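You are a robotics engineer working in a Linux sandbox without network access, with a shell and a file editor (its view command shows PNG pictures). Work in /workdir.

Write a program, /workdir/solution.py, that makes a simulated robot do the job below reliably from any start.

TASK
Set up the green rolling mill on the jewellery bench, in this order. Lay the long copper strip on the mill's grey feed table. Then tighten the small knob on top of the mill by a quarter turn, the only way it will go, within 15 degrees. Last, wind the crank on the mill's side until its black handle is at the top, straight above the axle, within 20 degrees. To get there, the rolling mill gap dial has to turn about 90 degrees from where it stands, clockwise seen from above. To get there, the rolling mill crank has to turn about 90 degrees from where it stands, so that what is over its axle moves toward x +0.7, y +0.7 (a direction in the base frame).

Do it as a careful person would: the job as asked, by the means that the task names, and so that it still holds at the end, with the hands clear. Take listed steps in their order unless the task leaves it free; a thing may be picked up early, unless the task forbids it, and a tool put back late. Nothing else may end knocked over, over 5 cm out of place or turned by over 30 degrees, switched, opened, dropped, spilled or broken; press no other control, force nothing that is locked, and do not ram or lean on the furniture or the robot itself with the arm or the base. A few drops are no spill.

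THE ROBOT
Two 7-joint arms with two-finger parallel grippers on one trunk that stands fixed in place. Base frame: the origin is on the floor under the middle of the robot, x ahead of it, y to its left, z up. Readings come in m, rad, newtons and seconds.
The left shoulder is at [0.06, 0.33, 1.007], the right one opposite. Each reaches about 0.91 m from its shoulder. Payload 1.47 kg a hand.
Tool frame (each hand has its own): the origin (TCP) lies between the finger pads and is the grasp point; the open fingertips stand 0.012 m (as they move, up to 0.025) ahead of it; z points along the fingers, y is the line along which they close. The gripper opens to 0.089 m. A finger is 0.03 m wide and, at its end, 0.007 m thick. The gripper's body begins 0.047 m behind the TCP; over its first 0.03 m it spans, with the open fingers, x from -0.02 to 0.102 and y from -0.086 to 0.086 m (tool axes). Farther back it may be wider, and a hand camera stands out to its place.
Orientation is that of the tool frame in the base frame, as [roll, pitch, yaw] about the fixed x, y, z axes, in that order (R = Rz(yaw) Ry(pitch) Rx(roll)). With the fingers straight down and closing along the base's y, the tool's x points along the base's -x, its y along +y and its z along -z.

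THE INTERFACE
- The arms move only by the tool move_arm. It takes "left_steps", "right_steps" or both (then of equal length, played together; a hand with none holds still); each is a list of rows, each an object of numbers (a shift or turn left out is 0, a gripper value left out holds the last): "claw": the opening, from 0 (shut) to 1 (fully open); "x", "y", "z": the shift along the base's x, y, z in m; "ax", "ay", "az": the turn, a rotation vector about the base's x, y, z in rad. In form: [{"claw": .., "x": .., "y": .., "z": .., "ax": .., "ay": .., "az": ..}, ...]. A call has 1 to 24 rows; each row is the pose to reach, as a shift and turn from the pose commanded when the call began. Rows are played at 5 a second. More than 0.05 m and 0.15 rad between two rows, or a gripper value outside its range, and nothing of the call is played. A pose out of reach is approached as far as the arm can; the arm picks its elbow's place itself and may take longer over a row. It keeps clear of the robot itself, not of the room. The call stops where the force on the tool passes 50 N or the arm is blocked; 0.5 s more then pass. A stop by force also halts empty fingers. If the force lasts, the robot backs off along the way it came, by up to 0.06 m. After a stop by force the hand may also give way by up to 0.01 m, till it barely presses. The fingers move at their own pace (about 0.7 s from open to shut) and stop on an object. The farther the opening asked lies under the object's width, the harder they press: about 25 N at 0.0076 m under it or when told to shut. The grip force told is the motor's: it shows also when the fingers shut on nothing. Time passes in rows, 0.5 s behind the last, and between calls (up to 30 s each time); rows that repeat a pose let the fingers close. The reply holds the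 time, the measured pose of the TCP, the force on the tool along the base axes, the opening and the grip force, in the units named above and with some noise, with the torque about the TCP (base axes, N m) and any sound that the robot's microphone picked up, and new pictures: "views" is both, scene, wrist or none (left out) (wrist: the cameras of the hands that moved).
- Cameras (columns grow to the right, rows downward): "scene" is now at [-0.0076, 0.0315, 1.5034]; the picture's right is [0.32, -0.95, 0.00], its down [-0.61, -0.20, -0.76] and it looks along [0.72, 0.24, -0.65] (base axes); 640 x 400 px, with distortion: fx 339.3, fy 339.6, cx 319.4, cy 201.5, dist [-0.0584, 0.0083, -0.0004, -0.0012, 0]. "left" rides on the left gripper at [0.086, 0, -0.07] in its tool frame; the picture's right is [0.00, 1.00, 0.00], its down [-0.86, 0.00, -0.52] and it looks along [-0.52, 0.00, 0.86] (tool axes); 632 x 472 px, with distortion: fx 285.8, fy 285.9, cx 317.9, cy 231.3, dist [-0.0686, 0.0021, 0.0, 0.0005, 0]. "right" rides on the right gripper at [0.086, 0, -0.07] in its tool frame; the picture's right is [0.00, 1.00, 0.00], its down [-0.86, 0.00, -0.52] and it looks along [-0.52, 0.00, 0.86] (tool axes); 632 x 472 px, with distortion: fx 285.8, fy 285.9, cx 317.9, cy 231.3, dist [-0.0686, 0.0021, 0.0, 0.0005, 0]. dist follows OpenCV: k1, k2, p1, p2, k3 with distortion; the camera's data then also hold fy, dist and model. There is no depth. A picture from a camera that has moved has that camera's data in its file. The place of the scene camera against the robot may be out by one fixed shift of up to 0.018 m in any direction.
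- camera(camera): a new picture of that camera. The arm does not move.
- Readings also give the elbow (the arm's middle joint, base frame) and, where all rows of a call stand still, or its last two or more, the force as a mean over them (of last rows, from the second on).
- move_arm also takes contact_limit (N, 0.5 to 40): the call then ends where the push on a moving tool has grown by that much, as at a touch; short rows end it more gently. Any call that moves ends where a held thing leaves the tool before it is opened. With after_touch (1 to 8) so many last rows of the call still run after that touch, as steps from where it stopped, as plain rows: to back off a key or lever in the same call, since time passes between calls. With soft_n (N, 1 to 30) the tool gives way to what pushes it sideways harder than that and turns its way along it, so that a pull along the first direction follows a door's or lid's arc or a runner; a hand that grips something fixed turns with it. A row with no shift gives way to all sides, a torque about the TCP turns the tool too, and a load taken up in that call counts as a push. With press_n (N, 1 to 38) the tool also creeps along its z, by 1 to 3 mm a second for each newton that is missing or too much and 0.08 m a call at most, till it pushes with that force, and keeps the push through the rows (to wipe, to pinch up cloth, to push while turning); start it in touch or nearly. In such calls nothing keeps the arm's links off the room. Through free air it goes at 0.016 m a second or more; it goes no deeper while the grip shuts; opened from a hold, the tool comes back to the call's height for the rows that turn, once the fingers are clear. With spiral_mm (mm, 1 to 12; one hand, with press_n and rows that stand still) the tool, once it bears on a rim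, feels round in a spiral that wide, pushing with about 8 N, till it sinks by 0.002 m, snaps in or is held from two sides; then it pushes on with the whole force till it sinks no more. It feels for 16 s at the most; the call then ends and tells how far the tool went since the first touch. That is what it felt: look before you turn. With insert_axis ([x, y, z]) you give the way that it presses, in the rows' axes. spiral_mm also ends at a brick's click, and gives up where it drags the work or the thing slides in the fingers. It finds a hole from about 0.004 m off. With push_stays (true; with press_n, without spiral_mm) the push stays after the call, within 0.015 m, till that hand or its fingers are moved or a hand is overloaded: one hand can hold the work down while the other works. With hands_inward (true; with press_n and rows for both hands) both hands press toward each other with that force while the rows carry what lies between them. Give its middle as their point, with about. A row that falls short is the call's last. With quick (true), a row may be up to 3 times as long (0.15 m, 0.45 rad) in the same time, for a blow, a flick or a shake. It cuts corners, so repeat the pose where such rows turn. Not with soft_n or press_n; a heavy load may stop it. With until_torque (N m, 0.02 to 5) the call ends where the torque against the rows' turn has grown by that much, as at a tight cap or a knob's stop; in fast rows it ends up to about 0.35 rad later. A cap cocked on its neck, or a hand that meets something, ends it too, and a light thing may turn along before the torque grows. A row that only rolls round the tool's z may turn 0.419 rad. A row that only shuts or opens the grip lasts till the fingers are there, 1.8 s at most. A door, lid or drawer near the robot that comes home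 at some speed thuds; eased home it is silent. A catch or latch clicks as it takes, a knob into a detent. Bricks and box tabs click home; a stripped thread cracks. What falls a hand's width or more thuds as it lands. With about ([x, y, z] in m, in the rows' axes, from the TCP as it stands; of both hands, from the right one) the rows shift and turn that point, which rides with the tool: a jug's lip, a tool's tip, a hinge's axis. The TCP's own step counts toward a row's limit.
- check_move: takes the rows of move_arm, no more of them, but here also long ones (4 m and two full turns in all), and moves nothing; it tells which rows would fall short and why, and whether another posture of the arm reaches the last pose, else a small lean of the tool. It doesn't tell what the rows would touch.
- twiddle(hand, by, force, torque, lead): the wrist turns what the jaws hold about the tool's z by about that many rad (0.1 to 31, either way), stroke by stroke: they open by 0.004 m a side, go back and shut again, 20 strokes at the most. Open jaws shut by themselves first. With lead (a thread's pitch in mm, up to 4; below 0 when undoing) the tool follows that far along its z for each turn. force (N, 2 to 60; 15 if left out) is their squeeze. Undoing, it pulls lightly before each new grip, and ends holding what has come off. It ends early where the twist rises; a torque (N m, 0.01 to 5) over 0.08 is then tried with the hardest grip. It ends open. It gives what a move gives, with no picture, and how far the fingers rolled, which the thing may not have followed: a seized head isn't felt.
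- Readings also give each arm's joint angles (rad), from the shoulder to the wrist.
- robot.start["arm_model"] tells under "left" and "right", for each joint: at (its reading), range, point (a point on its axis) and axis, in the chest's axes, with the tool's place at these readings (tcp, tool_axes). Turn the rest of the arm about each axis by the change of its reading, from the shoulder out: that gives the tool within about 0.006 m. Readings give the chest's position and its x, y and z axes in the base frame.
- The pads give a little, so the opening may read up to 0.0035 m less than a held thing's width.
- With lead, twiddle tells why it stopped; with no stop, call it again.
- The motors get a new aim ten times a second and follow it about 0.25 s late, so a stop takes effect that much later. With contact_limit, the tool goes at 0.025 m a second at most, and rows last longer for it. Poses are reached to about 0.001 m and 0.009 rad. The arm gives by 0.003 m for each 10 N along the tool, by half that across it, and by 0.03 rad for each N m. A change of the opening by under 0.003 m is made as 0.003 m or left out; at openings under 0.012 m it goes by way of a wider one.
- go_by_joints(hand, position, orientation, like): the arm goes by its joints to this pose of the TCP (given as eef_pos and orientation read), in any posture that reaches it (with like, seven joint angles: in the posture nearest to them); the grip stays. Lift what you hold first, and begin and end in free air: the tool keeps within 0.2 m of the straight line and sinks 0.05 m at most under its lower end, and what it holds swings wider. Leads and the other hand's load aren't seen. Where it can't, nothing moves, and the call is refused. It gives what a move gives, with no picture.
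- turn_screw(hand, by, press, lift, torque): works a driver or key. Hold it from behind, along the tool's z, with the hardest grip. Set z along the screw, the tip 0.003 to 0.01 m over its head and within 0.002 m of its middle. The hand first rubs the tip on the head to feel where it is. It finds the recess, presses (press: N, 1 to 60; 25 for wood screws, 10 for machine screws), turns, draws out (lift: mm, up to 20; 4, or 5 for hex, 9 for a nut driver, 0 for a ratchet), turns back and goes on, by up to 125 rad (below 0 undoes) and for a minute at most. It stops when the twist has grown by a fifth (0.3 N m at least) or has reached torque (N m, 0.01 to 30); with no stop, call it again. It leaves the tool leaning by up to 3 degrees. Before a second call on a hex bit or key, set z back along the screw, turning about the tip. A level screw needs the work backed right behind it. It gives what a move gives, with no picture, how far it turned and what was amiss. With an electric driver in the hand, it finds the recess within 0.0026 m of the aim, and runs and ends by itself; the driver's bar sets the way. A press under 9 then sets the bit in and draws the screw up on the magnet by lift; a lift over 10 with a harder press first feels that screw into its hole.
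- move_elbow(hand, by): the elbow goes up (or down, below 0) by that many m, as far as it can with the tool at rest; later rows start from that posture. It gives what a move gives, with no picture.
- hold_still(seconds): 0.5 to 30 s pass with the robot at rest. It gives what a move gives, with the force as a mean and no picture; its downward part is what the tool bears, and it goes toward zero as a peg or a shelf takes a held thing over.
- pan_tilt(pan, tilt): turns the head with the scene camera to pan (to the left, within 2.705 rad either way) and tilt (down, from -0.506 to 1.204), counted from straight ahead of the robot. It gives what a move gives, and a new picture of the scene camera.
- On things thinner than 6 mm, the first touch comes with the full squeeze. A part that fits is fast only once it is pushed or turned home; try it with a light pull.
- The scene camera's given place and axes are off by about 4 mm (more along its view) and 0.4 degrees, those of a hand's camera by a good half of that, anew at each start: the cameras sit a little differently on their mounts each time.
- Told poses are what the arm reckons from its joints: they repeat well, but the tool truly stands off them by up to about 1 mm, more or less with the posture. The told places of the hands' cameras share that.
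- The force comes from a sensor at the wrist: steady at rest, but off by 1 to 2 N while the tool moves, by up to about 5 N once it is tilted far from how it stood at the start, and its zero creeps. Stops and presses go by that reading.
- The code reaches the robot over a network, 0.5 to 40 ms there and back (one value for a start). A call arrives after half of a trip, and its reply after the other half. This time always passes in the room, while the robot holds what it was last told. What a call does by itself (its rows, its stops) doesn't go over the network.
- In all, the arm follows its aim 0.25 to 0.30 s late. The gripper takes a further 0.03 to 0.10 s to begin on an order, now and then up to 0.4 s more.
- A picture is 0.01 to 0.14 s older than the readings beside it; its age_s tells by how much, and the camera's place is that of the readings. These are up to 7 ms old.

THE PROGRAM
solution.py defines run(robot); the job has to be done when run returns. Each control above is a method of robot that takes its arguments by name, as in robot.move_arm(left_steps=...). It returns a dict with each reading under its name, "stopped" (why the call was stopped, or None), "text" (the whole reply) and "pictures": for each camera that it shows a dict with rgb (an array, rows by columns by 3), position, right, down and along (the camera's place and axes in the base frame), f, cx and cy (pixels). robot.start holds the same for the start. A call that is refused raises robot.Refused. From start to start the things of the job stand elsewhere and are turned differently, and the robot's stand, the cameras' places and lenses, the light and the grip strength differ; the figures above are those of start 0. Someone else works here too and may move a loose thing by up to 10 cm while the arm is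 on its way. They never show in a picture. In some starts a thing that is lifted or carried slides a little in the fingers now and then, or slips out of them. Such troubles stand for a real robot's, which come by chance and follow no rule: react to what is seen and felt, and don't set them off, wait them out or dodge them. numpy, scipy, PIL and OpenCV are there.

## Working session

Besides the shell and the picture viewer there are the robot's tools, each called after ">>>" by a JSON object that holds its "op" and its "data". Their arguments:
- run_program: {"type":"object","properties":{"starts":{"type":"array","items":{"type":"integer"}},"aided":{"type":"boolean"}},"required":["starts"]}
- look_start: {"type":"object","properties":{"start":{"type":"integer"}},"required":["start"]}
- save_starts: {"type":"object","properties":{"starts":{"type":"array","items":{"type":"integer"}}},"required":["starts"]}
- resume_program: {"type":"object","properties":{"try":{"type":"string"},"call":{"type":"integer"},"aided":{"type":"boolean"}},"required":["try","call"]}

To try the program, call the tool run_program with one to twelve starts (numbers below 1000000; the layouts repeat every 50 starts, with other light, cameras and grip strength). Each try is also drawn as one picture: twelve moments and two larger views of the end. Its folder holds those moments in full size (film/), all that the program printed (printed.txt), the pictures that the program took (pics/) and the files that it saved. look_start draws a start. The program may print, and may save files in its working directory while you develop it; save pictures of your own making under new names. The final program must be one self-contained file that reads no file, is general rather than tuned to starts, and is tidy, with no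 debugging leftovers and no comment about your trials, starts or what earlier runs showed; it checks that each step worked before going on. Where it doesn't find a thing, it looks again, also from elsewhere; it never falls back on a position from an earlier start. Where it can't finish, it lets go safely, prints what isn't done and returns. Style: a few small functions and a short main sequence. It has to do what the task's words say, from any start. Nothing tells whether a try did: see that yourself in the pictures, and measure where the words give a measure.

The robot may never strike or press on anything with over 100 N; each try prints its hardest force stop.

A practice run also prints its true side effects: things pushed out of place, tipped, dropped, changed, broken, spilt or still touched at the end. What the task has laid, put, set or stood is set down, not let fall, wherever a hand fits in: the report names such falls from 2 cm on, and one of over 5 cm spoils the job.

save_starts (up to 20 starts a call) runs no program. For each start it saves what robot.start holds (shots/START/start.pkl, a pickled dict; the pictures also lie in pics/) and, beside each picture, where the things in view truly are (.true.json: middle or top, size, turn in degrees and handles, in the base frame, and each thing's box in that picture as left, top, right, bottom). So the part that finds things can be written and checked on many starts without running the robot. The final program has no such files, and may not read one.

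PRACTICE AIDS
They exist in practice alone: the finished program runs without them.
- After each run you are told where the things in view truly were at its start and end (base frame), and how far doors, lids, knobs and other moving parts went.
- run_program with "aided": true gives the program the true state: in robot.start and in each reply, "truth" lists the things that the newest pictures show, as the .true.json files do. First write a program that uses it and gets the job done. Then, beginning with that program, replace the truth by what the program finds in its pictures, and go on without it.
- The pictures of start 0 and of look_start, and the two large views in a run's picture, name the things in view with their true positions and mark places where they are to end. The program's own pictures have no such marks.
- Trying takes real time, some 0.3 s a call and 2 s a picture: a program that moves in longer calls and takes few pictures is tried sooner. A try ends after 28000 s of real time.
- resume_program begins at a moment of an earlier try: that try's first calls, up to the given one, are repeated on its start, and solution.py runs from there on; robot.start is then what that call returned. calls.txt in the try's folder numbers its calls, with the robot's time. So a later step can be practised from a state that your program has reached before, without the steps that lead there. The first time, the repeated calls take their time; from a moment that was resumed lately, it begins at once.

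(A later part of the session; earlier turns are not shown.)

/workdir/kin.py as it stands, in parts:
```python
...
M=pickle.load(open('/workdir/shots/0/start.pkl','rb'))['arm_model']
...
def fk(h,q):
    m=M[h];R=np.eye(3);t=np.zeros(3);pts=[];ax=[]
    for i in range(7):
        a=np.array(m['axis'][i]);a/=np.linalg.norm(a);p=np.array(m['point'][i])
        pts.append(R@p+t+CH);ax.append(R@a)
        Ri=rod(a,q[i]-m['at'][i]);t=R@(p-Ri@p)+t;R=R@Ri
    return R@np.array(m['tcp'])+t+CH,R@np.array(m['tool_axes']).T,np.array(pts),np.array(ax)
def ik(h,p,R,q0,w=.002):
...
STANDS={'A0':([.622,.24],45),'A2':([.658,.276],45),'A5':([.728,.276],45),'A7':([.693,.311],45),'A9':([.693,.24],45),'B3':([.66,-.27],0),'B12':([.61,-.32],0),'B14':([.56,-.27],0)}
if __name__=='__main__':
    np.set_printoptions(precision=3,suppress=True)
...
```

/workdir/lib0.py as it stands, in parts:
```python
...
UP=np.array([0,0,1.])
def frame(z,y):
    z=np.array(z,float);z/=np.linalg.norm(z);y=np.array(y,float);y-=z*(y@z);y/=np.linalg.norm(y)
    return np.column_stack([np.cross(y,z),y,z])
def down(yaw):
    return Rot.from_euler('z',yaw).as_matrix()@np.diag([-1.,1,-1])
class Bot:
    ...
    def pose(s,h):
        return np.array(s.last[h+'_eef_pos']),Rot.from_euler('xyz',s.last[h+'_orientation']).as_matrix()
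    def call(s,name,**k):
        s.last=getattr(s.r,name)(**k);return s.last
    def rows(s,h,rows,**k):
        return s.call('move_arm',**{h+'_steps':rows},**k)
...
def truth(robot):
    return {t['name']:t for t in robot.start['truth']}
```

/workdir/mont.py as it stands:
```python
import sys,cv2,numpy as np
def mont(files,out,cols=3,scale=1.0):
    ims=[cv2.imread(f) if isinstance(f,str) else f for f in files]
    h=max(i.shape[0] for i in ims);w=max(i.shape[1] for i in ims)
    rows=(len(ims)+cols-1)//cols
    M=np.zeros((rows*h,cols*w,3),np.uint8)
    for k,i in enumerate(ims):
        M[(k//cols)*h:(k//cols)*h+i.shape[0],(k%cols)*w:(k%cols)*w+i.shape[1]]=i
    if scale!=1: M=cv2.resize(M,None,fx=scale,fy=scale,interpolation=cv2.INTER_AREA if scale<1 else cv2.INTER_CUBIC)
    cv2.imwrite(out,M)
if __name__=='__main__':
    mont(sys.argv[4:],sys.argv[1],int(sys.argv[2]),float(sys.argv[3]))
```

View /workdir/runs/009_start0/film.png

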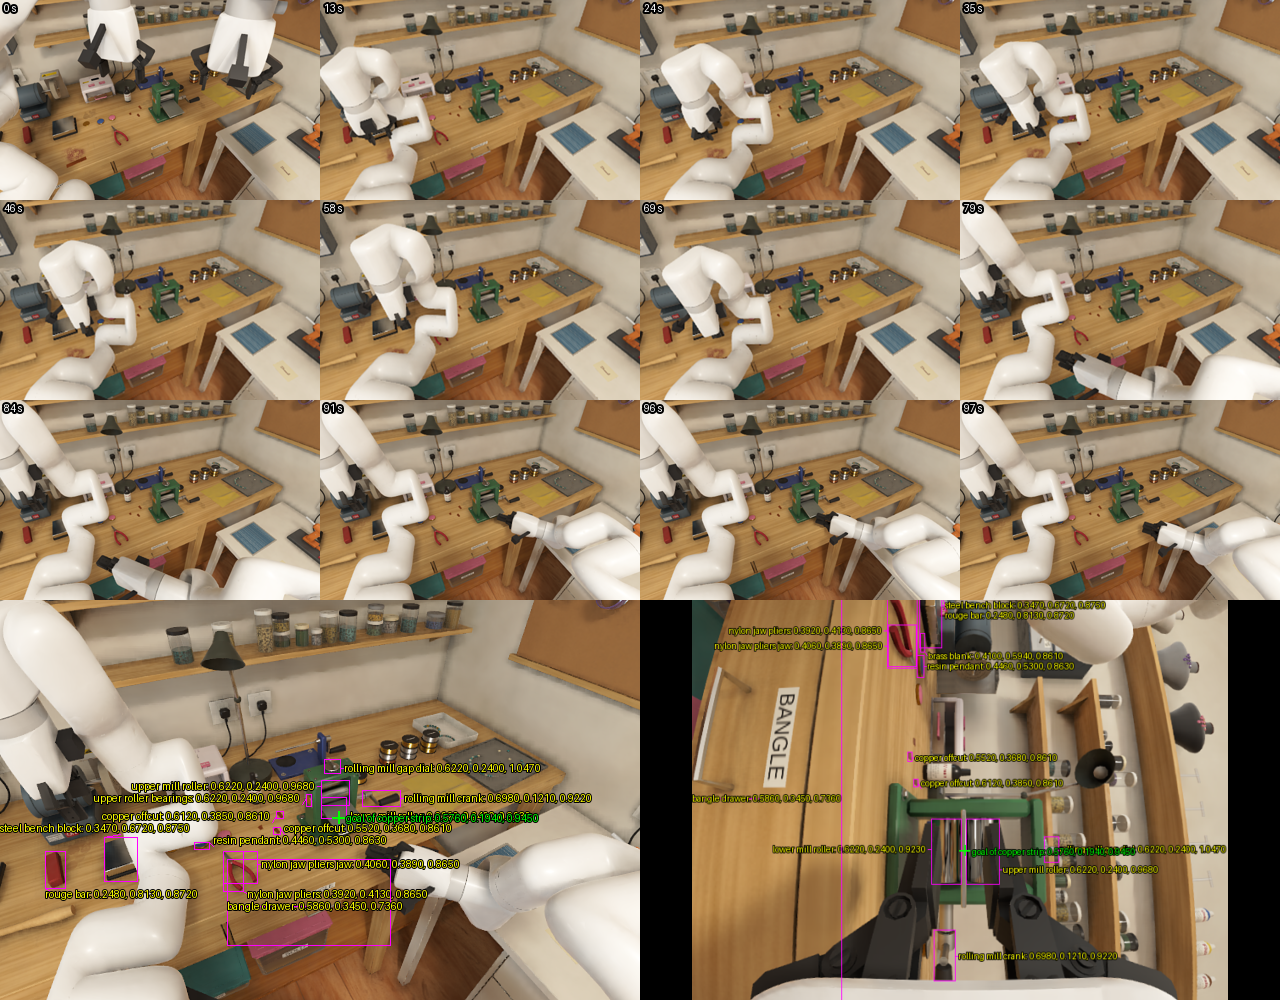

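```bash
cd /workdir; cat > post.py <<'E'
from kin import *
from lib0 import frame,down,UP
from scipy.optimize import minimize
np.set_printoptions(precision=2,suppress=True,linewidth=150)
def site(n):
    o,y=STANDS[n];y=np.radians(y);W=np.array([np.cos(y),np.sin(y),0]);U=np.cross(UP,W)
    return np.r_[o,0],U,W,y
def spheres(h,q):
    P,R,pts,ax=fk(h,q);S=[]
    fo=pts[4]+ax[4]*((pts[3]-pts[4])@ax[4])*.8
    fl=P-.247*R[:,2]
    for a,b,r,n in [(pts[0],pts[2],.06,'up'),(pts[2],pts[3],.06,'el'),(pts[3],fo,.055,'el'),(fo,pts[4],.05,'fo'),(pts[4],fl,.05,'wr'),(fl,P-.09*R[:,2],.045,'ha'),(P-.07*R[:,2]+.08*R[:,0],)*2+(.025,'cam')]:
        for t in np.linspace(0,1,5):S.append((a+(b-a)*t,r,n))
    return S
def clear(h,q,n,hand=False):
    o,U,W,y=site(n);best={}
    def put(k,d):best[k]=min(best.get(k,9),d)
    sg=1 if h=='left' else -1
    for p,r,nm in spheres(h,q):
        u,w,z=(p-o)@U,(p-o)@W,p[2]
        if nm not in('ha','cam') or hand: put('bench',np.hypot(max(-.15-w,0),max(z-.86,0))-r)
        put('side',np.linalg.norm([max(u+.15,0),max(w+.2,0),max(z-.76,0)])-r)
        put('plate',np.linalg.norm([max(p[0]-.14,0),max(z-.74,0)])-r)
        put('post',np.hypot(p[0]+.06,p[1])-r-.04)
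        put('other',np.linalg.norm([p[0]-.06,p[1]+sg*.33,max(z-1.05,0)])-r-.07)
        if nm in('fo','wr','ha','cam'):put('own',np.linalg.norm([p[0]-.06,p[1]-sg*.33,max(z-1.02,0)])-r-.07)
    return best
def margin(h,q):
    lo,hi=np.array(M[h]['range']).T;return np.minimum(q-lo,hi-q)
def flatpose(n,u,w,z,th):
    o,U,W,y=site(n);th=np.radians(th);Z=W*np.cos(th)+U*np.sin(th);R=frame(Z,UP)
    return o+u*U+w*W+z*UP-(.0245*Z-.015*R[:,0]),R
if __name__=='__main__':
    rng=np.random.default_rng(0);lo,hi=np.array(M['right']['range']).T
    for n in ['B14','A0','A5']:
      for th in [30,40,50,60]:
        for nm,(u,w,z) in dict(pick=(.36,-.152,.861),mid=(.15,-.125,.9),place=(0,-.122,.946)).items():
            p,R=flatpose(n,u,w,z,th);res={}
            for i in range(40):
                q0=rng.uniform(lo,hi);q0[[0,1,2]]=[rng.uniform(-1,2),rng.uniform(-.3,1.2),rng.uniform(-1,1)]
                q,e=ik('right',p,R,q0)
                if e>1e-3:continue
                c=clear('right',q,n);s=min(min(c.values())*5,margin('right',q).min())
                k=(int(np.sign(q[5])),int(np.sign(q[4])) if q[5]>0 else 0)
                if k not in res or s>res[k][0]:res[k]=(s,q,min(c,key=c.get),min(c.values()))
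            for k in sorted(res):print(n,th,nm,k,'%.2f'%res[k][0],res[k][1],res[k][2],'%.3f'%res[k][3])
E
time python3 post.py
```

```text
B14 30 pick (-1, 0) 0.06 [ 1.62  1.01 -0.38  2.34  0.84 -1.44 -1.24] plate 0.012
B14 30 pick (1, -1) 0.37 [ 1.18  0.4   0.02  2.53 -2.45  1.42  1.43] plate 0.074
B14 30 pick (1, 1) 0.12 [-0.3   1.38  1.13  2.6   2.94  1.77  0.4 ] plate 0.074
B14 30 mid (-1, 0) 0.03 [-0.83  1.81  1.02  2.92 -0.59 -1.6   3.02] own 0.039
B14 30 mid (1, -1) 0.11 [ 2.44  0.41 -1.6   3.05 -2.84  1.35  1.93] own 0.036
B14 30 mid (1, 1) 0.17 [ 1.43 -1.77 -2.2   2.92  2.56  0.72 -0.09] own 0.034
B14 30 place (-1, 0) -0.01 [-0.85  0.67  0.42  3.03 -0.99 -1.63 -2.14] own -0.002
B14 30 place (1, -1) 0.07 [ 0.7  -1.85 -2.37  2.91 -2.52  0.11 -1.45] own 0.013
B14 30 place (1, 1) 0.15 [ 0.8  -1.28 -1.47  3.01  2.2   0.31  1.11] own 0.029
B14 40 pick (-1, 0) 0.13 [ 1.65  1.07 -0.54  2.42  0.59 -1.52 -1.03] post 0.025
B14 40 pick (1, -1) 0.41 [ 1.77  0.46 -0.62  2.59 -2.64  1.3   1.72] plate 0.081
B14 40 pick (1, 1) 0.20 [-0.44  1.26  1.12  2.63  2.85  1.49  0.49] plate 0.081
B14 40 mid (-1, 0) 0.16 [-0.8   1.34  0.85  2.93 -0.7  -1.48 -2.78] own 0.031
B14 40 mid (1, -1) 0.03 [-0.92 -0.7   1.72  3.07 -3.02  1.53  2.26] own 0.031
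B14 40 mid (1, 1) 0.16 [-1.47  0.52  1.51  3.    2.53  1.18  1.22] own 0.044
B14 40 place (-1, 0) 0.27 [ 0.95 -1.68 -1.75  2.7   2.78 -0.18  0.15] own 0.071
B14 40 place (1, -1) -0.05 [ 0.55 -1.89 -2.41  3.01 -1.59  0.32 -2.39] own -0.009
B14 40 place (1, 1) 0.13 [ 0.48 -0.57 -1.05  3.03  1.76  0.99  1.84] own 0.038
B14 50 pick (-1, 0) 0.03 [ 0.01  1.4   0.91  2.44 -0.39 -1.63 -2.6 ] plate 0.038
B14 50 pick (1, -1) 0.03 [ 2.75  1.98 -1.12  2.49 -2.64  0.69 -3.02] post 0.011
B14 50 pick (1, 1) 0.34 [-0.58  1.23  1.13  2.6   2.71  1.19  0.56] bench 0.086
B14 50 mid (-1, 0) 0.14 [ 2.05 -1.3  -2.33  2.92 -0.96 -1.05 -2.66] own 0.028
B14 50 mid (1, -1) -0.07 [-1.13 -1.07  1.91  3.06 -3.02  1.87  2.58] post -0.013
B14 50 mid (1, 1) 0.30 [ 1.54 -1.09 -1.75  2.86  2.18  0.61  1.03] own 0.069
B14 50 place (-1, 0) 0.32 [ 1.21 -1.33 -2.1   2.62 -2.28 -0.5  -1.25] side 0.064
B14 50 place (1, -1) 0.13 [ 1.31  1.78 -1.05  3.   -2.39  2.57 -2.89] own 0.027
B14 50 place (1, 1) 0.25 [ 0.06 -0.19 -0.67  2.91  1.61  1.43  1.95] own 0.072
B14 60 pick (-1, 0) 0.09 [ 0.13  1.12  0.62  2.45 -0.51 -1.56 -2.21] plate 0.050
B14 60 pick (1, -1) 0.03 [ 2.05  0.81 -1.03  2.66 -3.02  1.49  2.24] post 0.017
B14 60 pick (1, 1) 0.35 [-0.14  0.54  0.81  2.62  2.7   1.29  1.28] bench 0.096
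B14 60 mid (-1, 0) 0.34 [-1.02  1.08  0.7   2.76 -1.32 -1.   -2.19] own 0.068
B14 60 mid (1, -1) -0.09 [ 1.77  1.32 -1.16  2.99 -3.02  2.24  2.75] post -0.018
B14 60 mid (1, 1) 0.29 [-0.72  0.09  0.66  2.87  2.02  1.43  1.73] bench 0.080
B14 60 place (-1, 0) 0.21 [-1.74  1.2   1.04  2.43 -2.35 -0.73 -1.07] bench 0.041
B14 60 place (1, -1) 0.25 [ 1.05  1.79 -1.17  2.84 -2.37  2.85 -2.81] bench 0.067
B14 60 place (1, 1) 0.41 [ 0.95  0.45 -1.6   2.75  1.62  2.03  1.96] bench 0.098
A0 30 pick (-1, 0) -0.05 [ 1.49  1.15 -0.23  1.68  0.09 -1.23 -1.39] other -0.011
A0 30 pick (1, -1) -0.05 [ 1.74  0.79 -0.45  1.88 -3.02  1.02  1.82] other -0.011
A0 30 pick (1, 1) -0.05 [0.6  0.95 0.79 1.88 2.96 0.99 1.05] other -0.011
A0 30 mid (-1, 0) 0.48 [ 0.48  1.02  0.45  1.95 -0.59 -1.18 -1.77] side 0.151
A0 30 mid (1, -1) -0.21 [ 2.24  1.98 -1.44  2.13 -2.77  1.2  -3.02] post -0.042
A0 30 mid (1, 1) 0.55 [-0.13  1.06  1.13  2.01  2.51  0.66  1.09] bench 0.171
A0 30 place (-1, 0) 0.32 [ 0.54  0.87 -0.06  1.84 -0.85 -1.32 -1.23] side 0.065
A0 30 place (1, -1) 0.06 [ 2.6  -1.96 -1.65  1.85 -2.26  0.04 -1.28] side 0.049
A0 30 place (1, 1) 0.69 [0.08 0.5  0.54 2.08 2.22 0.97 1.88] side 0.138
A0 40 pick (-1, 0) 0.03 [ 0.65  1.36  0.8   1.73 -0.51 -1.03 -2.17] other 0.006
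A0 40 pick (1, -1) -0.31 [-0.74 -1.8   1.76  1.87 -2.79  0.99  3.01] post -0.062
A0 40 pick (1, 1) 0.03 [0.16 1.79 1.43 1.71 2.66 0.43 0.26] other 0.006
A0 40 mid (-1, 0) 0.56 [ 0.18  1.18  0.7   1.86 -1.   -0.93 -1.75] side 0.111
A0 40 mid (1, -1) -0.10 [ 2.1   1.99 -1.45  2.11 -2.73  1.49 -3.02] post -0.020
A0 40 mid (1, 1) 0.73 [-0.06  0.93  1.01  1.96  2.16  0.68  1.52] side 0.146
A0 40 place (-1, 0) 0.34 [ 0.39  0.97  0.05  1.62 -1.15 -1.29 -1.09] side 0.069
A0 40 place (1, -1) 0.16 [ 2.55 -1.87 -1.69  2.02 -0.95  0.05 -2.5 ] side 0.078
A0 40 place (1, 1) 0.68 [0.09 0.55 0.47 1.98 1.95 1.05 2.05] side 0.136
A0 50 pick (-1, 0) 0.14 [ 0.68  1.29  0.59  1.62 -0.81 -0.97 -1.77] other 0.027
A0 50 pick (1, 1) 0.14 [0.63 0.89 0.63 1.8  2.41 0.86 1.55] other 0.027
A0 50 mid (-1, 0) 0.37 [-0.3   1.69  1.53  1.96  0.92 -0.01  2.1 ] bench 0.116
A0 50 mid (1, -1) -0.08 [ 1.94  1.99 -1.49  2.03 -2.71  1.74 -3.02] post -0.016
A0 50 mid (1, 1) 0.58 [ 0.99  0.64 -0.28  1.96  2.23  1.35  2.11] bench 0.116
A0 50 place (-1, 0) 0.37 [ 0.13  1.17  0.41  1.28 -1.66 -1.15 -0.86] bench 0.073
A0 50 place (1, -1) 0.13 [ 2.55 -1.89 -1.59  1.94 -0.59  0.34 -2.84] side 0.082
A0 50 place (1, 1) 0.65 [-0.24  0.8   0.86  1.85  1.49  0.91  2.19] bench 0.130
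A0 60 pick (-1, 0) 0.25 [ 1.27  1.34 -0.44  1.27 -0.61 -1.37 -0.91] other 0.050
A0 60 pick (1, -1) -0.32 [ 2.13  1.61 -1.28  1.85 -3.02  1.58  2.87] post -0.065
A0 60 pick (1, 1) 0.25 [0.57 0.95 0.66 1.72 2.07 0.82 1.76] other 0.050
A0 60 mid (-1, 0) 0.17 [ 0.28  1.34  0.59  1.19 -1.79 -1.02 -0.91] bench 0.033
A0 60 mid (1, -1) 0.03 [-0.33  1.9   1.49  1.9  -0.46  0.26 -3.02] side 0.068
A0 60 mid (1, 1) 0.40 [ 1.09  0.77 -0.49  1.83  2.13  1.57  2.25] bench 0.080
A0 60 place (1, -1) 0.04 [ 1.35  1.87 -1.62  1.76 -2.78  2.22 -3.01] post 0.091
A0 60 place (1, 1) 0.49 [0.18 0.73 0.3  1.67 1.54 1.33 2.32] bench 0.098
A5 30 pick (-1, 0) 0.48 [ 1.06  1.3   0.13  1.29 -0.25 -1.01 -1.56] other 0.097
A5 30 pick (1, -1) -0.12 [ 1.88  1.22 -0.93  1.56 -3.02  0.91  2.36] post -0.023
A5 30 pick (1, 1) 0.40 [0.31 1.59 1.31 1.43 2.65 0.5  0.57] other 0.097
A5 30 mid (-1, 0) 0.62 [ 0.6   1.19  0.18  1.38 -0.76 -1.02 -1.32] side 0.124
A5 30 mid (1, -1) -0.05 [ 1.82  2.   -1.62  1.73 -2.76  1.18 -3.02] post -0.010
A5 30 mid (1, 1) 0.79 [0.13 1.04 0.89 1.6  2.26 0.59 1.52] bench 0.171
A5 30 place (-1, 0) 0.42 [ 0.55  1.23 -0.25  1.07 -0.91 -1.17 -0.77] side 0.083
A5 30 place (1, -1) 0.03 [ 1.49  1.88 -1.65  1.72 -2.85  1.51 -3.02] post 0.050
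A5 30 place (1, 1) 0.69 [0.06 0.84 0.65 1.59 1.96 0.74 2.02] side 0.138
A5 40 pick (-1, 0) 0.54 [ 0.94  1.36  0.17  1.17 -0.62 -0.97 -1.37] other 0.108
A5 40 pick (1, -1) -0.21 [ 1.96  1.5  -1.2   1.57 -3.02  1.11  2.73] post -0.042
A5 40 pick (1, 1) 0.54 [0.72 1.   0.51 1.48 2.5  0.76 1.6 ] other 0.108
A5 40 mid (-1, 0) 0.41 [ 0.31  1.43  0.65  1.08 -1.5  -0.78 -1.1 ] side 0.082
A5 40 mid (1, -1) -0.01 [ 1.68  1.66 -1.4   1.69 -3.02  1.52  2.99] post -0.002
A5 40 mid (1, 1) 0.73 [0.62 0.82 0.14 1.59 2.19 1.   2.07] side 0.146
A5 40 place (1, -1) 0.09 [ 1.32  1.97 -1.76  1.58 -2.71  1.67 -2.96] plate 0.092
A5 40 place (1, 1) 0.68 [0.28 0.82 0.28 1.49 1.84 1.03 2.28] side 0.136
A5 50 pick (-1, 0) 0.52 [ 0.79  1.54  0.37  0.81 -1.21 -0.85 -1.06] bench 0.109
A5 50 pick (1, -1) -0.20 [ 1.89  1.63 -1.3   1.54 -3.02  1.33  2.86] post -0.041
A5 50 pick (1, 1) 0.62 [1.01 0.96 0.04 1.46 2.37 0.98 2.03] other 0.125
A5 50 mid (1, -1) 0.09 [-0.13  1.79  1.53  1.57 -0.05  0.21  2.97] side 0.108
A5 50 mid (1, 1) 0.58 [0.27 1.01 0.61 1.45 1.67 0.85 2.17] bench 0.116
A5 50 place (1, -1) 0.10 [ 2.89 -1.92 -1.36  1.36 -0.56  0.62 -2.93] side 0.081
A5 50 place (1, 1) 0.61 [0.24 0.95 0.3  1.29 1.59 1.16 2.44] bench 0.130
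A5 60 pick (1, -1) 0.03 [ 0.26  1.94  1.61  1.42 -0.25  0.16  3.02] side 0.093
A5 60 pick (1, 1) 0.50 [0.47 1.25 0.87 1.31 1.54 0.62 2.07] bench 0.101
A5 60 mid (1, -1) 0.03 [ 1.31  2.03 -1.82  1.33 -2.61  1.76 -3.02] plate 0.078
A5 60 mid (1, 1) 0.40 [ 0.68  1.02 -0.08  1.27  1.87  1.34  2.4 ] bench 0.080
A5 60 place (1, -1) 0.09 [ 0.86  1.97 -2.05  1.04 -2.5   1.86 -2.96] bench 0.098
A5 60 place (1, 1) 0.44 [0.37 1.11 0.04 0.98 1.61 1.44 2.61] bench 0.098
real	0m28.434s
user	0m28.066s
sys	0m0.115s
```

```bash
cd /workdir; cat >> lib0.py <<'E'
def tr(b,name='copper strip'):
    for t in b.last.get('truth',[]):
        if t['name']==name:
            print('   TRUTH',t['centre'],t.get('yaw'),t.get('tilt'),t.get('now'));return t
def say(b,h,tag=''):
    L=b.last;print(tag,'t',L['time'],L[h+'_eef_pos'],'F',L[h+'_wrist_force'],'T',L[h+'_wrist_torque'],L[h+'_gripper_width'],L[h+'_gripper_force'],np.round(L[h+'_joint angles'],2).tolist(),(L['stopped'] or '')[:90])
def joints(b,h,p,R,like):
    b.call('go_by_joints',hand=h,position=[float(x) for x in p],orientation=[float(x) for x in Rot.from_matrix(R).as_euler('xyz')],like=[float(x) for x in like])
def likedown(h,p,R):
    s=1 if h=='left' else -1
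    phi=np.arctan2(p[1]-s*.33,p[0]-.06);psi=np.arctan2(R[1,0],R[0,0])
    return [-s*phi,0,0,1.8,0,1.3,s*((psi-phi+np.pi)%(2*np.pi)-np.pi)]
def mk(b):
    def go(h,*a,**k):
        r=b.go(h,*a,**k)
        if r['stopped'] and 'left the tool' in r['stopped']: print('LEFT TOOL');r=b.go(h,*a,**k)
        if r['stopped'] and 'as much as was asked' not in r['stopped']: say(b,h);raise SystemError(r['stopped'])
        if len(a) and a[0] is not None and not r['stopped'] and np.linalg.norm(b.pose(h)[0]-a[0])>.012: say(b,h);raise SystemError('short'+r['text'][-300:])
        return r
    return go
E
cat lib0.py > solution.py; cat >> solution.py <<'E'
def run(robot):
    try: main(robot)
    except SystemError as e: print('ABORT',e)
def main(robot):
    b=Bot(robot);T=truth(robot);go=mk(b)
    dial=np.array(T['rolling mill gap dial']['pivot']);yaw=np.radians(T['rolling mill feed table']['yaw']+90)
    W=np.array([np.cos(yaw),np.sin(yaw),0]);U=np.cross(UP,W)
    at=lambda u,w,z: np.r_[dial[:2],z]+u*U+w*W
    wrap=lambda a:(a+np.pi/2)%np.pi-np.pi/2
    h='left';t=T['copper strip'];E=-.14
    go('right',[.3,-.4,1.25],down(0))
    st=np.array(t['centre']);d=wrap(np.radians(t['yaw'])+np.pi/2-yaw)
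    side=np.pi/2*(1 if d>-.3 else -1)
    R=down(yaw+side+d);p=st+[0,0,.25]
    joints(b,h,p,R,likedown(h,p,R));say(b,h,'over')
    for it in range(8):
        go(h,st+[0,0,.07],down(yaw+side+d),claw=.52,views='wrist');t=tr(b)
        s2=np.array(t['centre']);d2=(np.radians(t['yaw'])+np.pi/2-yaw-d+np.pi/2)%np.pi-np.pi/2+d
        moved=np.linalg.norm(s2-st)>.003;st=s2;d=d2
        if moved: continue
        if abs(d)<.12 and np.linalg.norm(st-at(.36,E+.05,.861))<.012:break
        go(h,st+[0,0,.03],down(yaw+side+d))
        go(h,st+[0,0,.015],contact_limit=2);say(b,h,'touch')
        b.rows(h,[{}]*3,press_n=6)
        z=b.pose(h)[0][2];R=b.pose(h)[1]
        if abs(d)>.3:
            go(h,at(.42,-.06,z),step=.02,press_n=6);say(b,h,'stage')
            go(h,None,down(yaw+side-.2*d),press_n=6);say(b,h,'turn')
            go(h,at(.36,E+.05,z),step=.02,press_n=6)
        else:
            go(h,at(.36,E+.05,z),down(yaw+side-.2*d),step=.02,press_n=6)
        say(b,h,'slid');st=at(.36,E+.05,.861);d=0
        go(h,b.pose(h)[0]+[0,0,.04])
    for it in range(3):
        need=(st-at(0,E+.009,.861))@W
        if need<.003:break
        go(h,st+.017*W+[0,0,.035],down(yaw+side),claw=0)
        go(h,st+.017*W+[0,0,.015],contact_limit=2);say(b,h,'touch')
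        b.rows(h,[{}]*3,press_n=5)
        go(h,b.pose(h)[0]-need*W,step=.01,press_n=5);say(b,h,'pushed')
        go(h,b.pose(h)[0]+[0,0,.05],claw=0);go(h,claw=.6,views='wrist');st=np.array(tr(b)['centre'])
    go(h,at(.55,-.02,1.15));say(b,h,'park')
    h='right';th=np.radians(55);Z=W*np.cos(th)+U*np.sin(th);R=frame(Z,UP)
    corner=.0245*Z-.015*R[:,0]
    us=(st-dial)@U+.003
    joints(b,h,at(us-.1,-.2,1.0)-corner,R,[.3,.7,.5,2,2.2,1,1.7]);say(b,h,'flat')
    go(h,at(us-.06,-.18,.8615)-corner,R,claw=.3);say(b,h,'flat')
    go(h,at(us,E-.012,.8615)-corner,R,views='both');say(b,h,'near');tr(b)
    go(h,at(us,E+.01,.8615)-corner,R,contact_limit=3);say(b,h,'edge');print('edge w',(b.pose(h)[0]+corner-dial)@W)
    go(h,b.pose(h)[0]-.002*W,R)
    b.rows(h,[{'claw':0}],views='both');say(b,h,'grip');tr(b)
    go(h,b.pose(h)[0]+[0,0,.015],R,step=.01)
    go(h,at(us,-.115,.90)-corner,R,step=.02,views='both');say(b,h,'lift');tr(b)
    go(h,at(.15,-.115,.90)-corner,R,step=.025);say(b,h,'carry')
    go(h,at(.10,-.13,.958)-corner,R,step=.025)
    go(h,at(0.003,-.13,.958)-corner,R,step=.025,views='both');say(b,h,'over');tr(b)
    go(h,at(0.003,-.13,.948)-corner,R,step=.01)
    go(h,at(0.003,-.11,.948)-corner,R,contact_limit=2.5);say(b,h,'edge');print('edge w',(b.pose(h)[0]+corner-dial)@W)
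    go(h,b.pose(h)[0]-.002*W,R)
    go(h,b.pose(h)[0]-[0,0,.006],R,contact_limit=1.5,views='both');say(b,h,'down');tr(b)
    b.rows(h,[{'claw':.25}],views='both');say(b,h,'open');tr(b)
    go(h,b.pose(h)[0]-.06*W,R,step=.02,views='both');say(b,h,'back');tr(b)
E
```

```text
(no output)
```

>>> {"op": "run_program", "data": {"starts": [0,14], "aided": true}}

```text
start 0: the program ran to its end; ended at 81 s after 58 calls; force stops 0; side effects: none; picture: runs/010_start0/film.png
truly, at the start (base frame, m): copper strip middle [0.217, 0.498, 0.861], turned -131.0 degrees; rolling mill feed table top [0.576, 0.194, 0.945], turned -45.0 degrees; rolling mill gap dial middle [0.622, 0.24, 1.047], turned to 0.0 degrees (shut 0.0, open 210.0); rolling mill crank middle [0.698, 0.121, 0.922], turned to 90.0 degrees (shut 0.0, open 360.0)
truly, at the end (base frame, m): copper strip middle [0.355, 0.44, 0.861], turned -44.0 degrees; rolling mill feed table top [0.576, 0.194, 0.945], turned -45.0 degrees; rolling mill gap dial middle [0.622, 0.24, 1.047], turned to 0.0 degrees (shut 0.0, open 210.0); rolling mill crank middle [0.698, 0.121, 0.922], turned to 90.0 degrees (shut 0.0, open 360.0); lower mill roller middle [0.622, 0.24, 0.923], turned to -30.0 degrees (shut 0.0, open 360.0); upper mill roller middle [0.622, 0.24, 0.968], turned to 30.0 degrees (shut 0.0, open 360.0); upper roller bearings middle [0.622, 0.24, 0.968], slid to -0.0002 (shut 0.0, open 0.001); copper offcut middle [0.552, 0.368, 0.861], turned 54.0 degrees; steel bench block middle [0.347, 0.672, 0.875], turned -45.0 degrees; nylon jaw pliers jaw middle [0.406, 0.389, 0.865], turned to 0.0 degrees (shut 0.0, open 24.0); copper offcut middle [0.612, 0.385, 0.861], turned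 51.0 degrees; nylon jaw pliers middle [0.392, 0.413, 0.865], turned 57.0 degrees; rouge bar middle [0.248, 0.813, 0.872], turned 55.0 degrees; chasing hammer middle [0.092, 0.767, 0.873], turned 133.0 degrees; copper offcut middle [0.548, 0.414, 0.861], turned 45.0 degrees; bangle drawer middle [0.586, 0.345, 0.736], slid to 0.0 (shut 0.0, open 0.332)
truly, parts that move: rolling mill gap dial turns from 0 (shut) to 210 (open) degrees: 0 at the start, 0 to 0 on the way, 0 at the end; rolling mill crank turns from 0 (shut) to 360 (open) degrees: 90 at the start, 90 to 90 on the way, 90 at the end; nylon jaw pliers jaw turns from 0 (shut) to 24 (open) degrees: 0 at the start, 0 to 0 on the way, 0 at the end; wire drawer slides from 0 (shut) to 332 (open) mm: 0 at the start, 0 to 0 on the way, 0 at the end; buffing motor switch slides from 0 (shut) to 2 (open) mm: -0 at the start, -0 to -0 on the way, -0 at the end; buffing mop turns from 0 (shut) to 360 (open) degrees: 0 at the start, 0 to 0 on the way, 0 at the end; bangle drawer slides from 0 (shut) to 332 (open) mm: 0 at the start, 0 to 0 on the way, 0 at the end; upper roller bearings slides from 0 (shut) to 1 (open) mm: -0.2 at the start, -0.2 to -0.2 on the way, -0.2 at the end
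he force on the tool changed by as much as was asked; the c
pushed t 50.1 [0.2895, 0.4129, 0.8858] F [1.1, 0.2, 3.7] T [0.03, -0.02, 0.01] 0.0 19.7 [-0.69, -0.78, 0.36, 2.9, 0.3, 1.02, 1.77] 
   TRUTH [0.278, 0.401, 0.861] -45.0 0 None
park t 54.8 [0.2191, 0.615, 1.1493] F [-0.1, 0.0, 0.1] T [-0.02, -0.01, 0.0] 0.0536 0.0 [-0.91, -0.47, -0.11, 1.96, -0.05, 1.65, 1.35] 
flat t 60.9 [0.2859, 0.2557, 1.0001] F [-0.3, 0.0, 0.1] T [0.0, -0.02, -0.05] 0.0887 0.2 [0.26, 0.36, 0.76, 2.15, 2.16, 0.92, 1.98] 
flat t 62.3 [0.2722, 0.2984, 0.8606] F [-0.1, -0.2, 0.4] T [-0.05, -0.03, -0.04] 0.0269 0.0 [0.44, 0.82, 0.65, 1.96, 2.17, 0.93, 1.66] 
near t 63.2 [0.2502, 0.3602, 0.8626] F [0.1, -0.1, 0.4] T [-0.04, -0.02, -0.01] 0.0269 0.0 [0.58, 0.92, 0.66, 1.76, 2.24, 0.82, 1.65] 
   TRUTH [0.355, 0.44, 0.861] -44.0 0 None
edge t 64.7 [0.2577, 0.3694, 0.8617] F [-0.6, -0.7, 0.3] T [-0.02, -0.02, -0.08] 0.0269 0.2 [0.6, 0.94, 0.65, 1.7, 2.21, 0.8, 1.68] stopped in row 1 (right hand): the force on the tool changed by as much as was asked; the 
edge w -0.13975947954578455
grip t 66.5 [0.257, 0.3678, 0.8613] F [-0.4, 0.1, 0.3] T [-0.03, -0.03, -0.06] 0.0 20.0 [0.6, 0.95, 0.65, 1.71, 2.21, 0.82, 1.66] 
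   TRUTH [0.355, 0.44, 0.861] -44.0 0 None
lift t 68.6 [0.2755, 0.387, 0.9] F [-0.1, 0.0, 0.4] T [-0.04, -0.03, -0.03] 0.0 20.1 [0.61, 0.91, 0.67, 1.63, 2.17, 0.73, 1.78] 
   TRUTH [0.355, 0.44, 0.861] -44.0 0 None
carry t 70.9 [0.4239, 0.2379, 0.9007] F [-0.5, 0.2, 0.3] T [-0.03, -0.02, -0.06] 0.0 20.6 [0.24, 0.78, 0.58, 1.82, 1.8, 0.98, 2.03] 
over t 74.4 [0.5172, 0.1244, 0.9577] F [-0.1, 0.1, 0.2] T [-0.02, -0.02, -0.02] 0.0 20.9 [0.03, 0.66, 0.49, 1.8, 1.56, 1.19, 2.27] 
   TRUTH [0.355, 0.44, 0.861] -44.0 0 None
edge t 77.2 [0.5257, 0.1303, 0.9483] F [-0.9, -0.9, 0.3] T [0.03, -0.02, -0.04] 0.0 20.1 [0.06, 0.7, 0.46, 1.76, 1.57, 1.19, 2.27] stopped in row 1 (right hand): the force on the tool changed by as much as was asked; the 
edge w -0.11932409356949335
down t 78.7 [0.5238, 0.1286, 0.9427] F [-0.1, 0.2, 0.4] T [-0.05, -0.02, -0.02] 0.0 20.4 [0.06, 0.7, 0.46, 1.77, 1.57, 1.19, 2.25] 
   TRUTH [0.355, 0.44, 0.861] -44.0 0 None
open t 79.7 [0.5238, 0.1286, 0.9424] F [-0.2, 0.0, 0.0] T [0.02, -0.01, -0.03] 0.0219 0.1 [0.06, 0.7, 0.46, 1.77, 1.57, 1.19, 2.26] 
   TRUTH [0.355, 0.44, 0.861] -44.0 0 None
back t 80.8 [0.4816, 0.0869, 0.9418] F [0.1, 0.2, 0.5] T [-0.06, -0.02, 0.01] 0.0219 0.1 [-0.03, 0.57, 0.47, 2.0, 1.6, 1.26, 2.16] 
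   TRUTH [0.355, 0.44, 0.861] -44.0 0 None

start 14: the program ran to its end; ended at 60 s after 47 calls; force stops 0; side effects: none; picture: runs/010_start14/film.png
truly, at the start (base frame, m): copper strip middle [0.513, 0.292, 0.861], turned 88.0 degrees; rolling mill feed table top [0.494, -0.27, 0.945], turned -90.0 degrees; rolling mill gap dial middle [0.56, -0.27, 1.047], turned to 0.0 degrees (shut 0.0, open 210.0); rolling mill crank middle [0.529, -0.407, 0.922], turned to 90.0 degrees (shut 0.0, open 360.0)
truly, at the end (base frame, m): copper strip middle [0.451, -0.269, 0.946], turned 90.0 degrees; rolling mill feed table top [0.494, -0.27, 0.945], turned -90.0 degrees; rolling mill gap dial middle [0.56, -0.27, 1.047], turned to 0.0 degrees (shut 0.0, open 210.0); rolling mill crank middle [0.529, -0.407, 0.922], turned to 90.0 degrees (shut 0.0, open 360.0); lower mill roller middle [0.56, -0.27, 0.923], turned to -30.0 degrees (shut 0.0, open 360.0); upper mill roller middle [0.56, -0.27, 0.968], turned to 30.0 degrees (shut 0.0, open 360.0); upper roller bearings middle [0.56, -0.27, 0.968], slid to -0.0002 (shut 0.0, open 0.001); copper offcut middle [0.6, -0.13, 0.861], turned 9.0 degrees; steel bench block middle [0.67, 0.23, 0.875], turned -90.0 degrees; nylon jaw pliers jaw middle [0.513, -0.012, 0.865], turned to 0.0 degrees (shut 0.0, open 24.0); copper offcut middle [0.655, -0.16, 0.861], turned 6.0 degrees; nylon jaw pliers middle [0.52, 0.015, 0.865], turned 12.0 degrees; rouge bar middle [0.7, 0.4, 0.872], turned 10.0 degrees; chasing hammer middle [0.557, 0.477, 0.873], turned 88.0 degrees; brass blank middle [0.66, 0.13, 0.861], turned 0.0 degrees; bangle drawer middle [0.608, -0.17, 0.736], slid to 0.0 (shut 0.0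, open 0.332)
truly, parts that move: rolling mill gap dial turns from 0 (shut) to 210 (open) degrees: 0 at the start, 0 to 0 on the way, 0 at the end; rolling mill crank turns from 0 (shut) to 360 (open) degrees: 90 at the start, 90 to 90 on the way, 90 at the end; upper roller bearings slides from 0 (shut) to 1 (open) mm: -0.2 at the start, -0.2 to -0.2 on the way, -0.2 at the end; upper mill roller turns from 0 (shut) to 360 (open) degrees: 30 at the start, 30 to 30 on the way, 30 at the end; lower mill roller turns from 0 (shut) to 360 (open) degrees: -30 at the start, -30 to -30 on the way, -30 at the end; buffing motor switch slides from 0 (shut) to 2 (open) mm: -0 at the start, -0 to -0 on the way, -0 at the end; jewellery scale tare button slides from 0 (shut) to 2 (open) mm: -0 at the start, -0 to -0 on the way, -0 at the end; buffing mop turns from 0 (shut) to 360 (open) degrees: 0 at the start, 0 to 0 on the way, 0 at the end
.02, -0.01] 0.0 20.0 [0.37, 0.05, 0.18, 2.23, -0.01, 0.85, -1.01] 
   TRUTH [0.431, 0.093, 0.861] 90.0 0 None
park t 35.2 [0.5409, 0.2804, 1.1493] F [0.5, 0.1, -0.2] T [-0.02, 0.06, 0.0] 0.0532 0.0 [0.14, 0.06, -0.05, 1.44, 0.01, 1.64, -1.48] 
flat t 40.9 [0.3336, -0.0155, 0.9999] F [1.7, -0.7, -0.2] T [-0.01, -0.05, 0.25] 0.0888 0.1 [0.86, -0.57, -0.1, 2.99, 2.9, 0.85, 1.68] 
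flat t 42.2 [0.3532, 0.0246, 0.8611] F [1.8, -0.9, -0.1] T [-0.04, -0.05, 0.28] 0.0268 0.1 [0.87, 0.26, -0.08, 2.85, 2.98, 1.54, 1.59] 
near t 43.1 [0.3817, 0.0851, 0.8617] F [1.4, -0.6, -0.2] T [-0.02, -0.08, 0.21] 0.0268 0.0 [0.89, 0.35, -0.01, 2.64, 3.06, 1.42, 1.59] 
   TRUTH [0.431, 0.093, 0.861] 90.0 0 None
edge t 44.5 [0.3935, 0.0845, 0.8622] F [1.1, -0.7, -0.1] T [0.03, -0.09, 0.33] 0.0268 0.0 [0.87, 0.36, -0.02, 2.62, 3.03, 1.4, 1.6] stopped in row 1 (right hand): the force on the tool changed by as much as was asked; the 
edge w -0.1401600966450645
grip t 46.2 [0.3916, 0.0841, 0.8618] F [1.7, -0.6, -0.4] T [0.01, -0.09, 0.25] 0.0012 21.4 [0.87, 0.36, -0.02, 2.62, 3.03, 1.41, 1.59] 
   TRUTH [0.431, 0.093, 0.862] 90.0 0 None
lift t 48.1 [0.4188, 0.0842, 0.9006] F [1.8, -0.5, -0.5] T [0.0, -0.08, 0.25] 0.0012 21.2 [0.83, 0.25, -0.04, 2.58, 2.96, 1.26, 1.64] 
   TRUTH [0.458, 0.094, 0.9] 90.0 0 None
carry t 50.4 [0.4182, -0.1313, 0.8998] F [1.9, -0.7, -0.4] T [-0.01, -0.08, 0.27] 0.0012 21.8 [0.42, 0.06, -0.4, 2.9, 2.19, 1.48, 1.74] 
over t 53.4 [0.4036, -0.2785, 0.9581] F [1.7, -0.6, -0.4] T [0.0, -0.06, 0.23] 0.0012 20.9 [0.12, -0.23, -0.77, 2.87, 1.48, 1.43, 2.02] 
   TRUTH [0.443, -0.269, 0.958] 90.0 0 None
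edge t 55.6 [0.4138, -0.2783, 0.9471] F [1.5, -0.8, -0.6] T [0.01, -0.08, 0.25] 0.0012 21.3 [0.15, -0.11, -0.77, 2.83, 1.53, 1.5, 1.97] stopped in row 1 (right hand): the force on the tool changed by as much as was asked; the 
edge w -0.11986009664506453
down t 57.4 [0.4117, -0.2784, 0.9457] F [1.5, -0.9, -0.2] T [0.06, -0.14, 0.25] 0.0012 21.9 [0.15, -0.12, -0.77, 2.84, 1.54, 1.5, 1.96] stopped in row 1 (right hand): the force on the tool changed by as much as was asked; the 
   TRUTH [0.451, -0.269, 0.946] 90.0 0 None
open t 58.3 [0.4117, -0.2783, 0.9457] F [2.0, -0.7, -0.5] T [0.02, -0.1, 0.29] 0.022 0.0 [0.15, -0.12, -0.77, 2.84, 1.54, 1.5, 1.96] 
   TRUTH [0.451, -0.269, 0.946] 90.0 0 None
back t 59.5 [0.3522, -0.2778, 0.9457] F [2.0, -1.0, -0.2] T [-0.01, -0.06, 0.3] 0.022 0.0 [-0.01, -0.34, -0.82, 3.0, 1.3, 1.42, 2.0] 
   TRUTH [0.451, -0.269, 0.946] 90.0 0 None
```

```bash
cd /workdir; R=runs/010_start14; ls $R/pics/*.png | xargs -n1 basename | tr '\n' ' '; head -22 runs/010_start0/printed.txt | cut -c1-170; python3 mont.py v/a.png 3 1 $(ls $R/pics/*_left.png | tail -n 2) $(ls $R/pics/*_right.png | sed -n '2p;4p;7p') $(ls $R/pics/*_scene.png | sed -n '2p;4p;5p;8p')
```

```text
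000_left.png 000_right.png 000_scene.png 003_left.png 011_left.png 012_left.png 019_left.png 020_left.png 027_left.png 034_left.png 040_right.png 040_scene.png 043_right.png 043_scene.png 045_right.png 045_scene.png 048_right.png 048_scene.png 052_right.png 052_scene.png 053_right.png 053_scene.png 054_right.png 054_scene.png over t 6.1 [0.2166, 0.4977, 1.1109] F [0.2, 0.1, 0.5] T [-0.02, 0.02, 0.01] 0.0887 0.0 [-0.8, -0.82, -0.01, 2.29, -0.01, 1.68, 0.05] 
   TRUTH [0.217, 0.498, 0.861] -131.0 0 None
touch t 9.8 [0.2172, 0.4984, 0.885] F [0.0, -0.1, 0.9] T [0.06, 0.03, 0.01] 0.0461 0.2 [-0.8, -0.81, -0.03, 2.94, -0.02, 1.02, 0.04] stopped in row 1 (left hand): the for
stage t 12.2 [0.2822, 0.4939, 0.8848] F [-1.9, 0.5, 5.3] T [-0.02, 0.06, 0.02] 0.0464 1.5 [-0.7, -0.58, 0.07, 2.82, 0.05, 0.91, 0.18] 
turn t 15.6 [0.283, 0.4944, 0.8838] F [-1.4, 1.1, 5.4] T [-0.1, 0.05, -0.03] 0.0464 0.1 [-1.04, -0.62, 0.42, 2.8, 0.3, 0.94, 1.78] 
slid t 16.9 [0.3036, 0.4307, 0.8838] F [-0.2, 2.2, 5.9] T [0.05, -0.07, 0.05] 0.0464 1.7 [-0.9, -0.73, 0.52, 2.84, 0.4, 0.99, 1.94] 
   TRUTH [0.3, 0.438, 0.861] -93.0 0 None
   TRUTH [0.3, 0.438, 0.861] -93.0 0 None
touch t 22.9 [0.3, 0.4377, 0.8849] F [-0.2, -0.5, 1.1] T [0.04, -0.02, -0.01] 0.0461 0.0 [-0.64, -0.66, 0.23, 2.85, 0.16, 0.95, 0.96] stopped in row 1 (left hand): the fo
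stage t 25.1 [0.2831, 0.4946, 0.8847] F [0.7, -2.6, 7.0] T [-0.06, -0.08, 0.01] 0.0464 0.9 [-0.74, -0.58, 0.11, 2.81, 0.08, 0.91, 0.82] 
turn t 27.4 [0.2825, 0.4952, 0.8847] F [1.1, -0.1, 4.5] T [-0.01, -0.01, -0.01] 0.0461 1.0 [-0.94, -0.61, 0.3, 2.81, 0.22, 0.92, 1.71] 
slid t 28.7 [0.3032, 0.4309, 0.8844] F [-0.6, 1.7, 4.8] T [0.11, -0.11, 0.04] 0.0464 0.7 [-0.8, -0.7, 0.42, 2.85, 0.32, 0.97, 1.88] 
   TRUTH [0.314, 0.442, 0.861] -61.0 0 None
   TRUTH [0.314, 0.442, 0.861] -61.0 0 None
touch t 33.6 [0.3135, 0.4425, 0.8848] F [-0.2, 0.2, 1.6] T [0.01, -0.01, 0.0] 0.0461 0.1 [-0.72, -0.6, 0.31, 2.81, 0.22, 0.93, 1.49] stopped in row 1 (left hand): the for
slid t 35.9 [0.3045, 0.4308, 0.8845] F [1.1, 0.3, 3.6] T [0.02, -0.04, 0.02] 0.0461 0.3 [-0.75, -0.69, 0.38, 2.85, 0.29, 0.96, 1.79] 
   TRUTH [0.307, 0.432, 0.861] -45.0 0 None
   TRUTH [0.307, 0.432, 0.861] -45.0 0 None
touch t 40.9 [0.3186, 0.4435, 0.8858] F [-0.3, -0.2, 1.7] T [0.0, 0.03, 0.0] 0.0 19.5 [-0.77, -0.6, 0.36, 2.79, 0.26, 0.92, 1.74] stopped in row 1 (left hand): the force 
pushed t 43.5 [0.289, 0.4135, 0.8856] F [1.3, 0.7, 4.3] T [0.05, 0.04, -0.01] 0.0 18.6 [-0.69, -0.8, 0.36, 2.9, 0.3, 1.01, 1.77] 
   TRUTH [0.283, 0.407, 0.861] -45.0 0 None
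touch t 48.2 [0.2956, 0.4192, 0.886] F [0.1, 0.3, 0.7] T [-0.04, 0.01, 0.01] 0.0 20.1 [-0.7, -0.74, 0.36, 2.88, 0.29, 1.0, 1.76] stopped in row 1 (left hand): the force o
```

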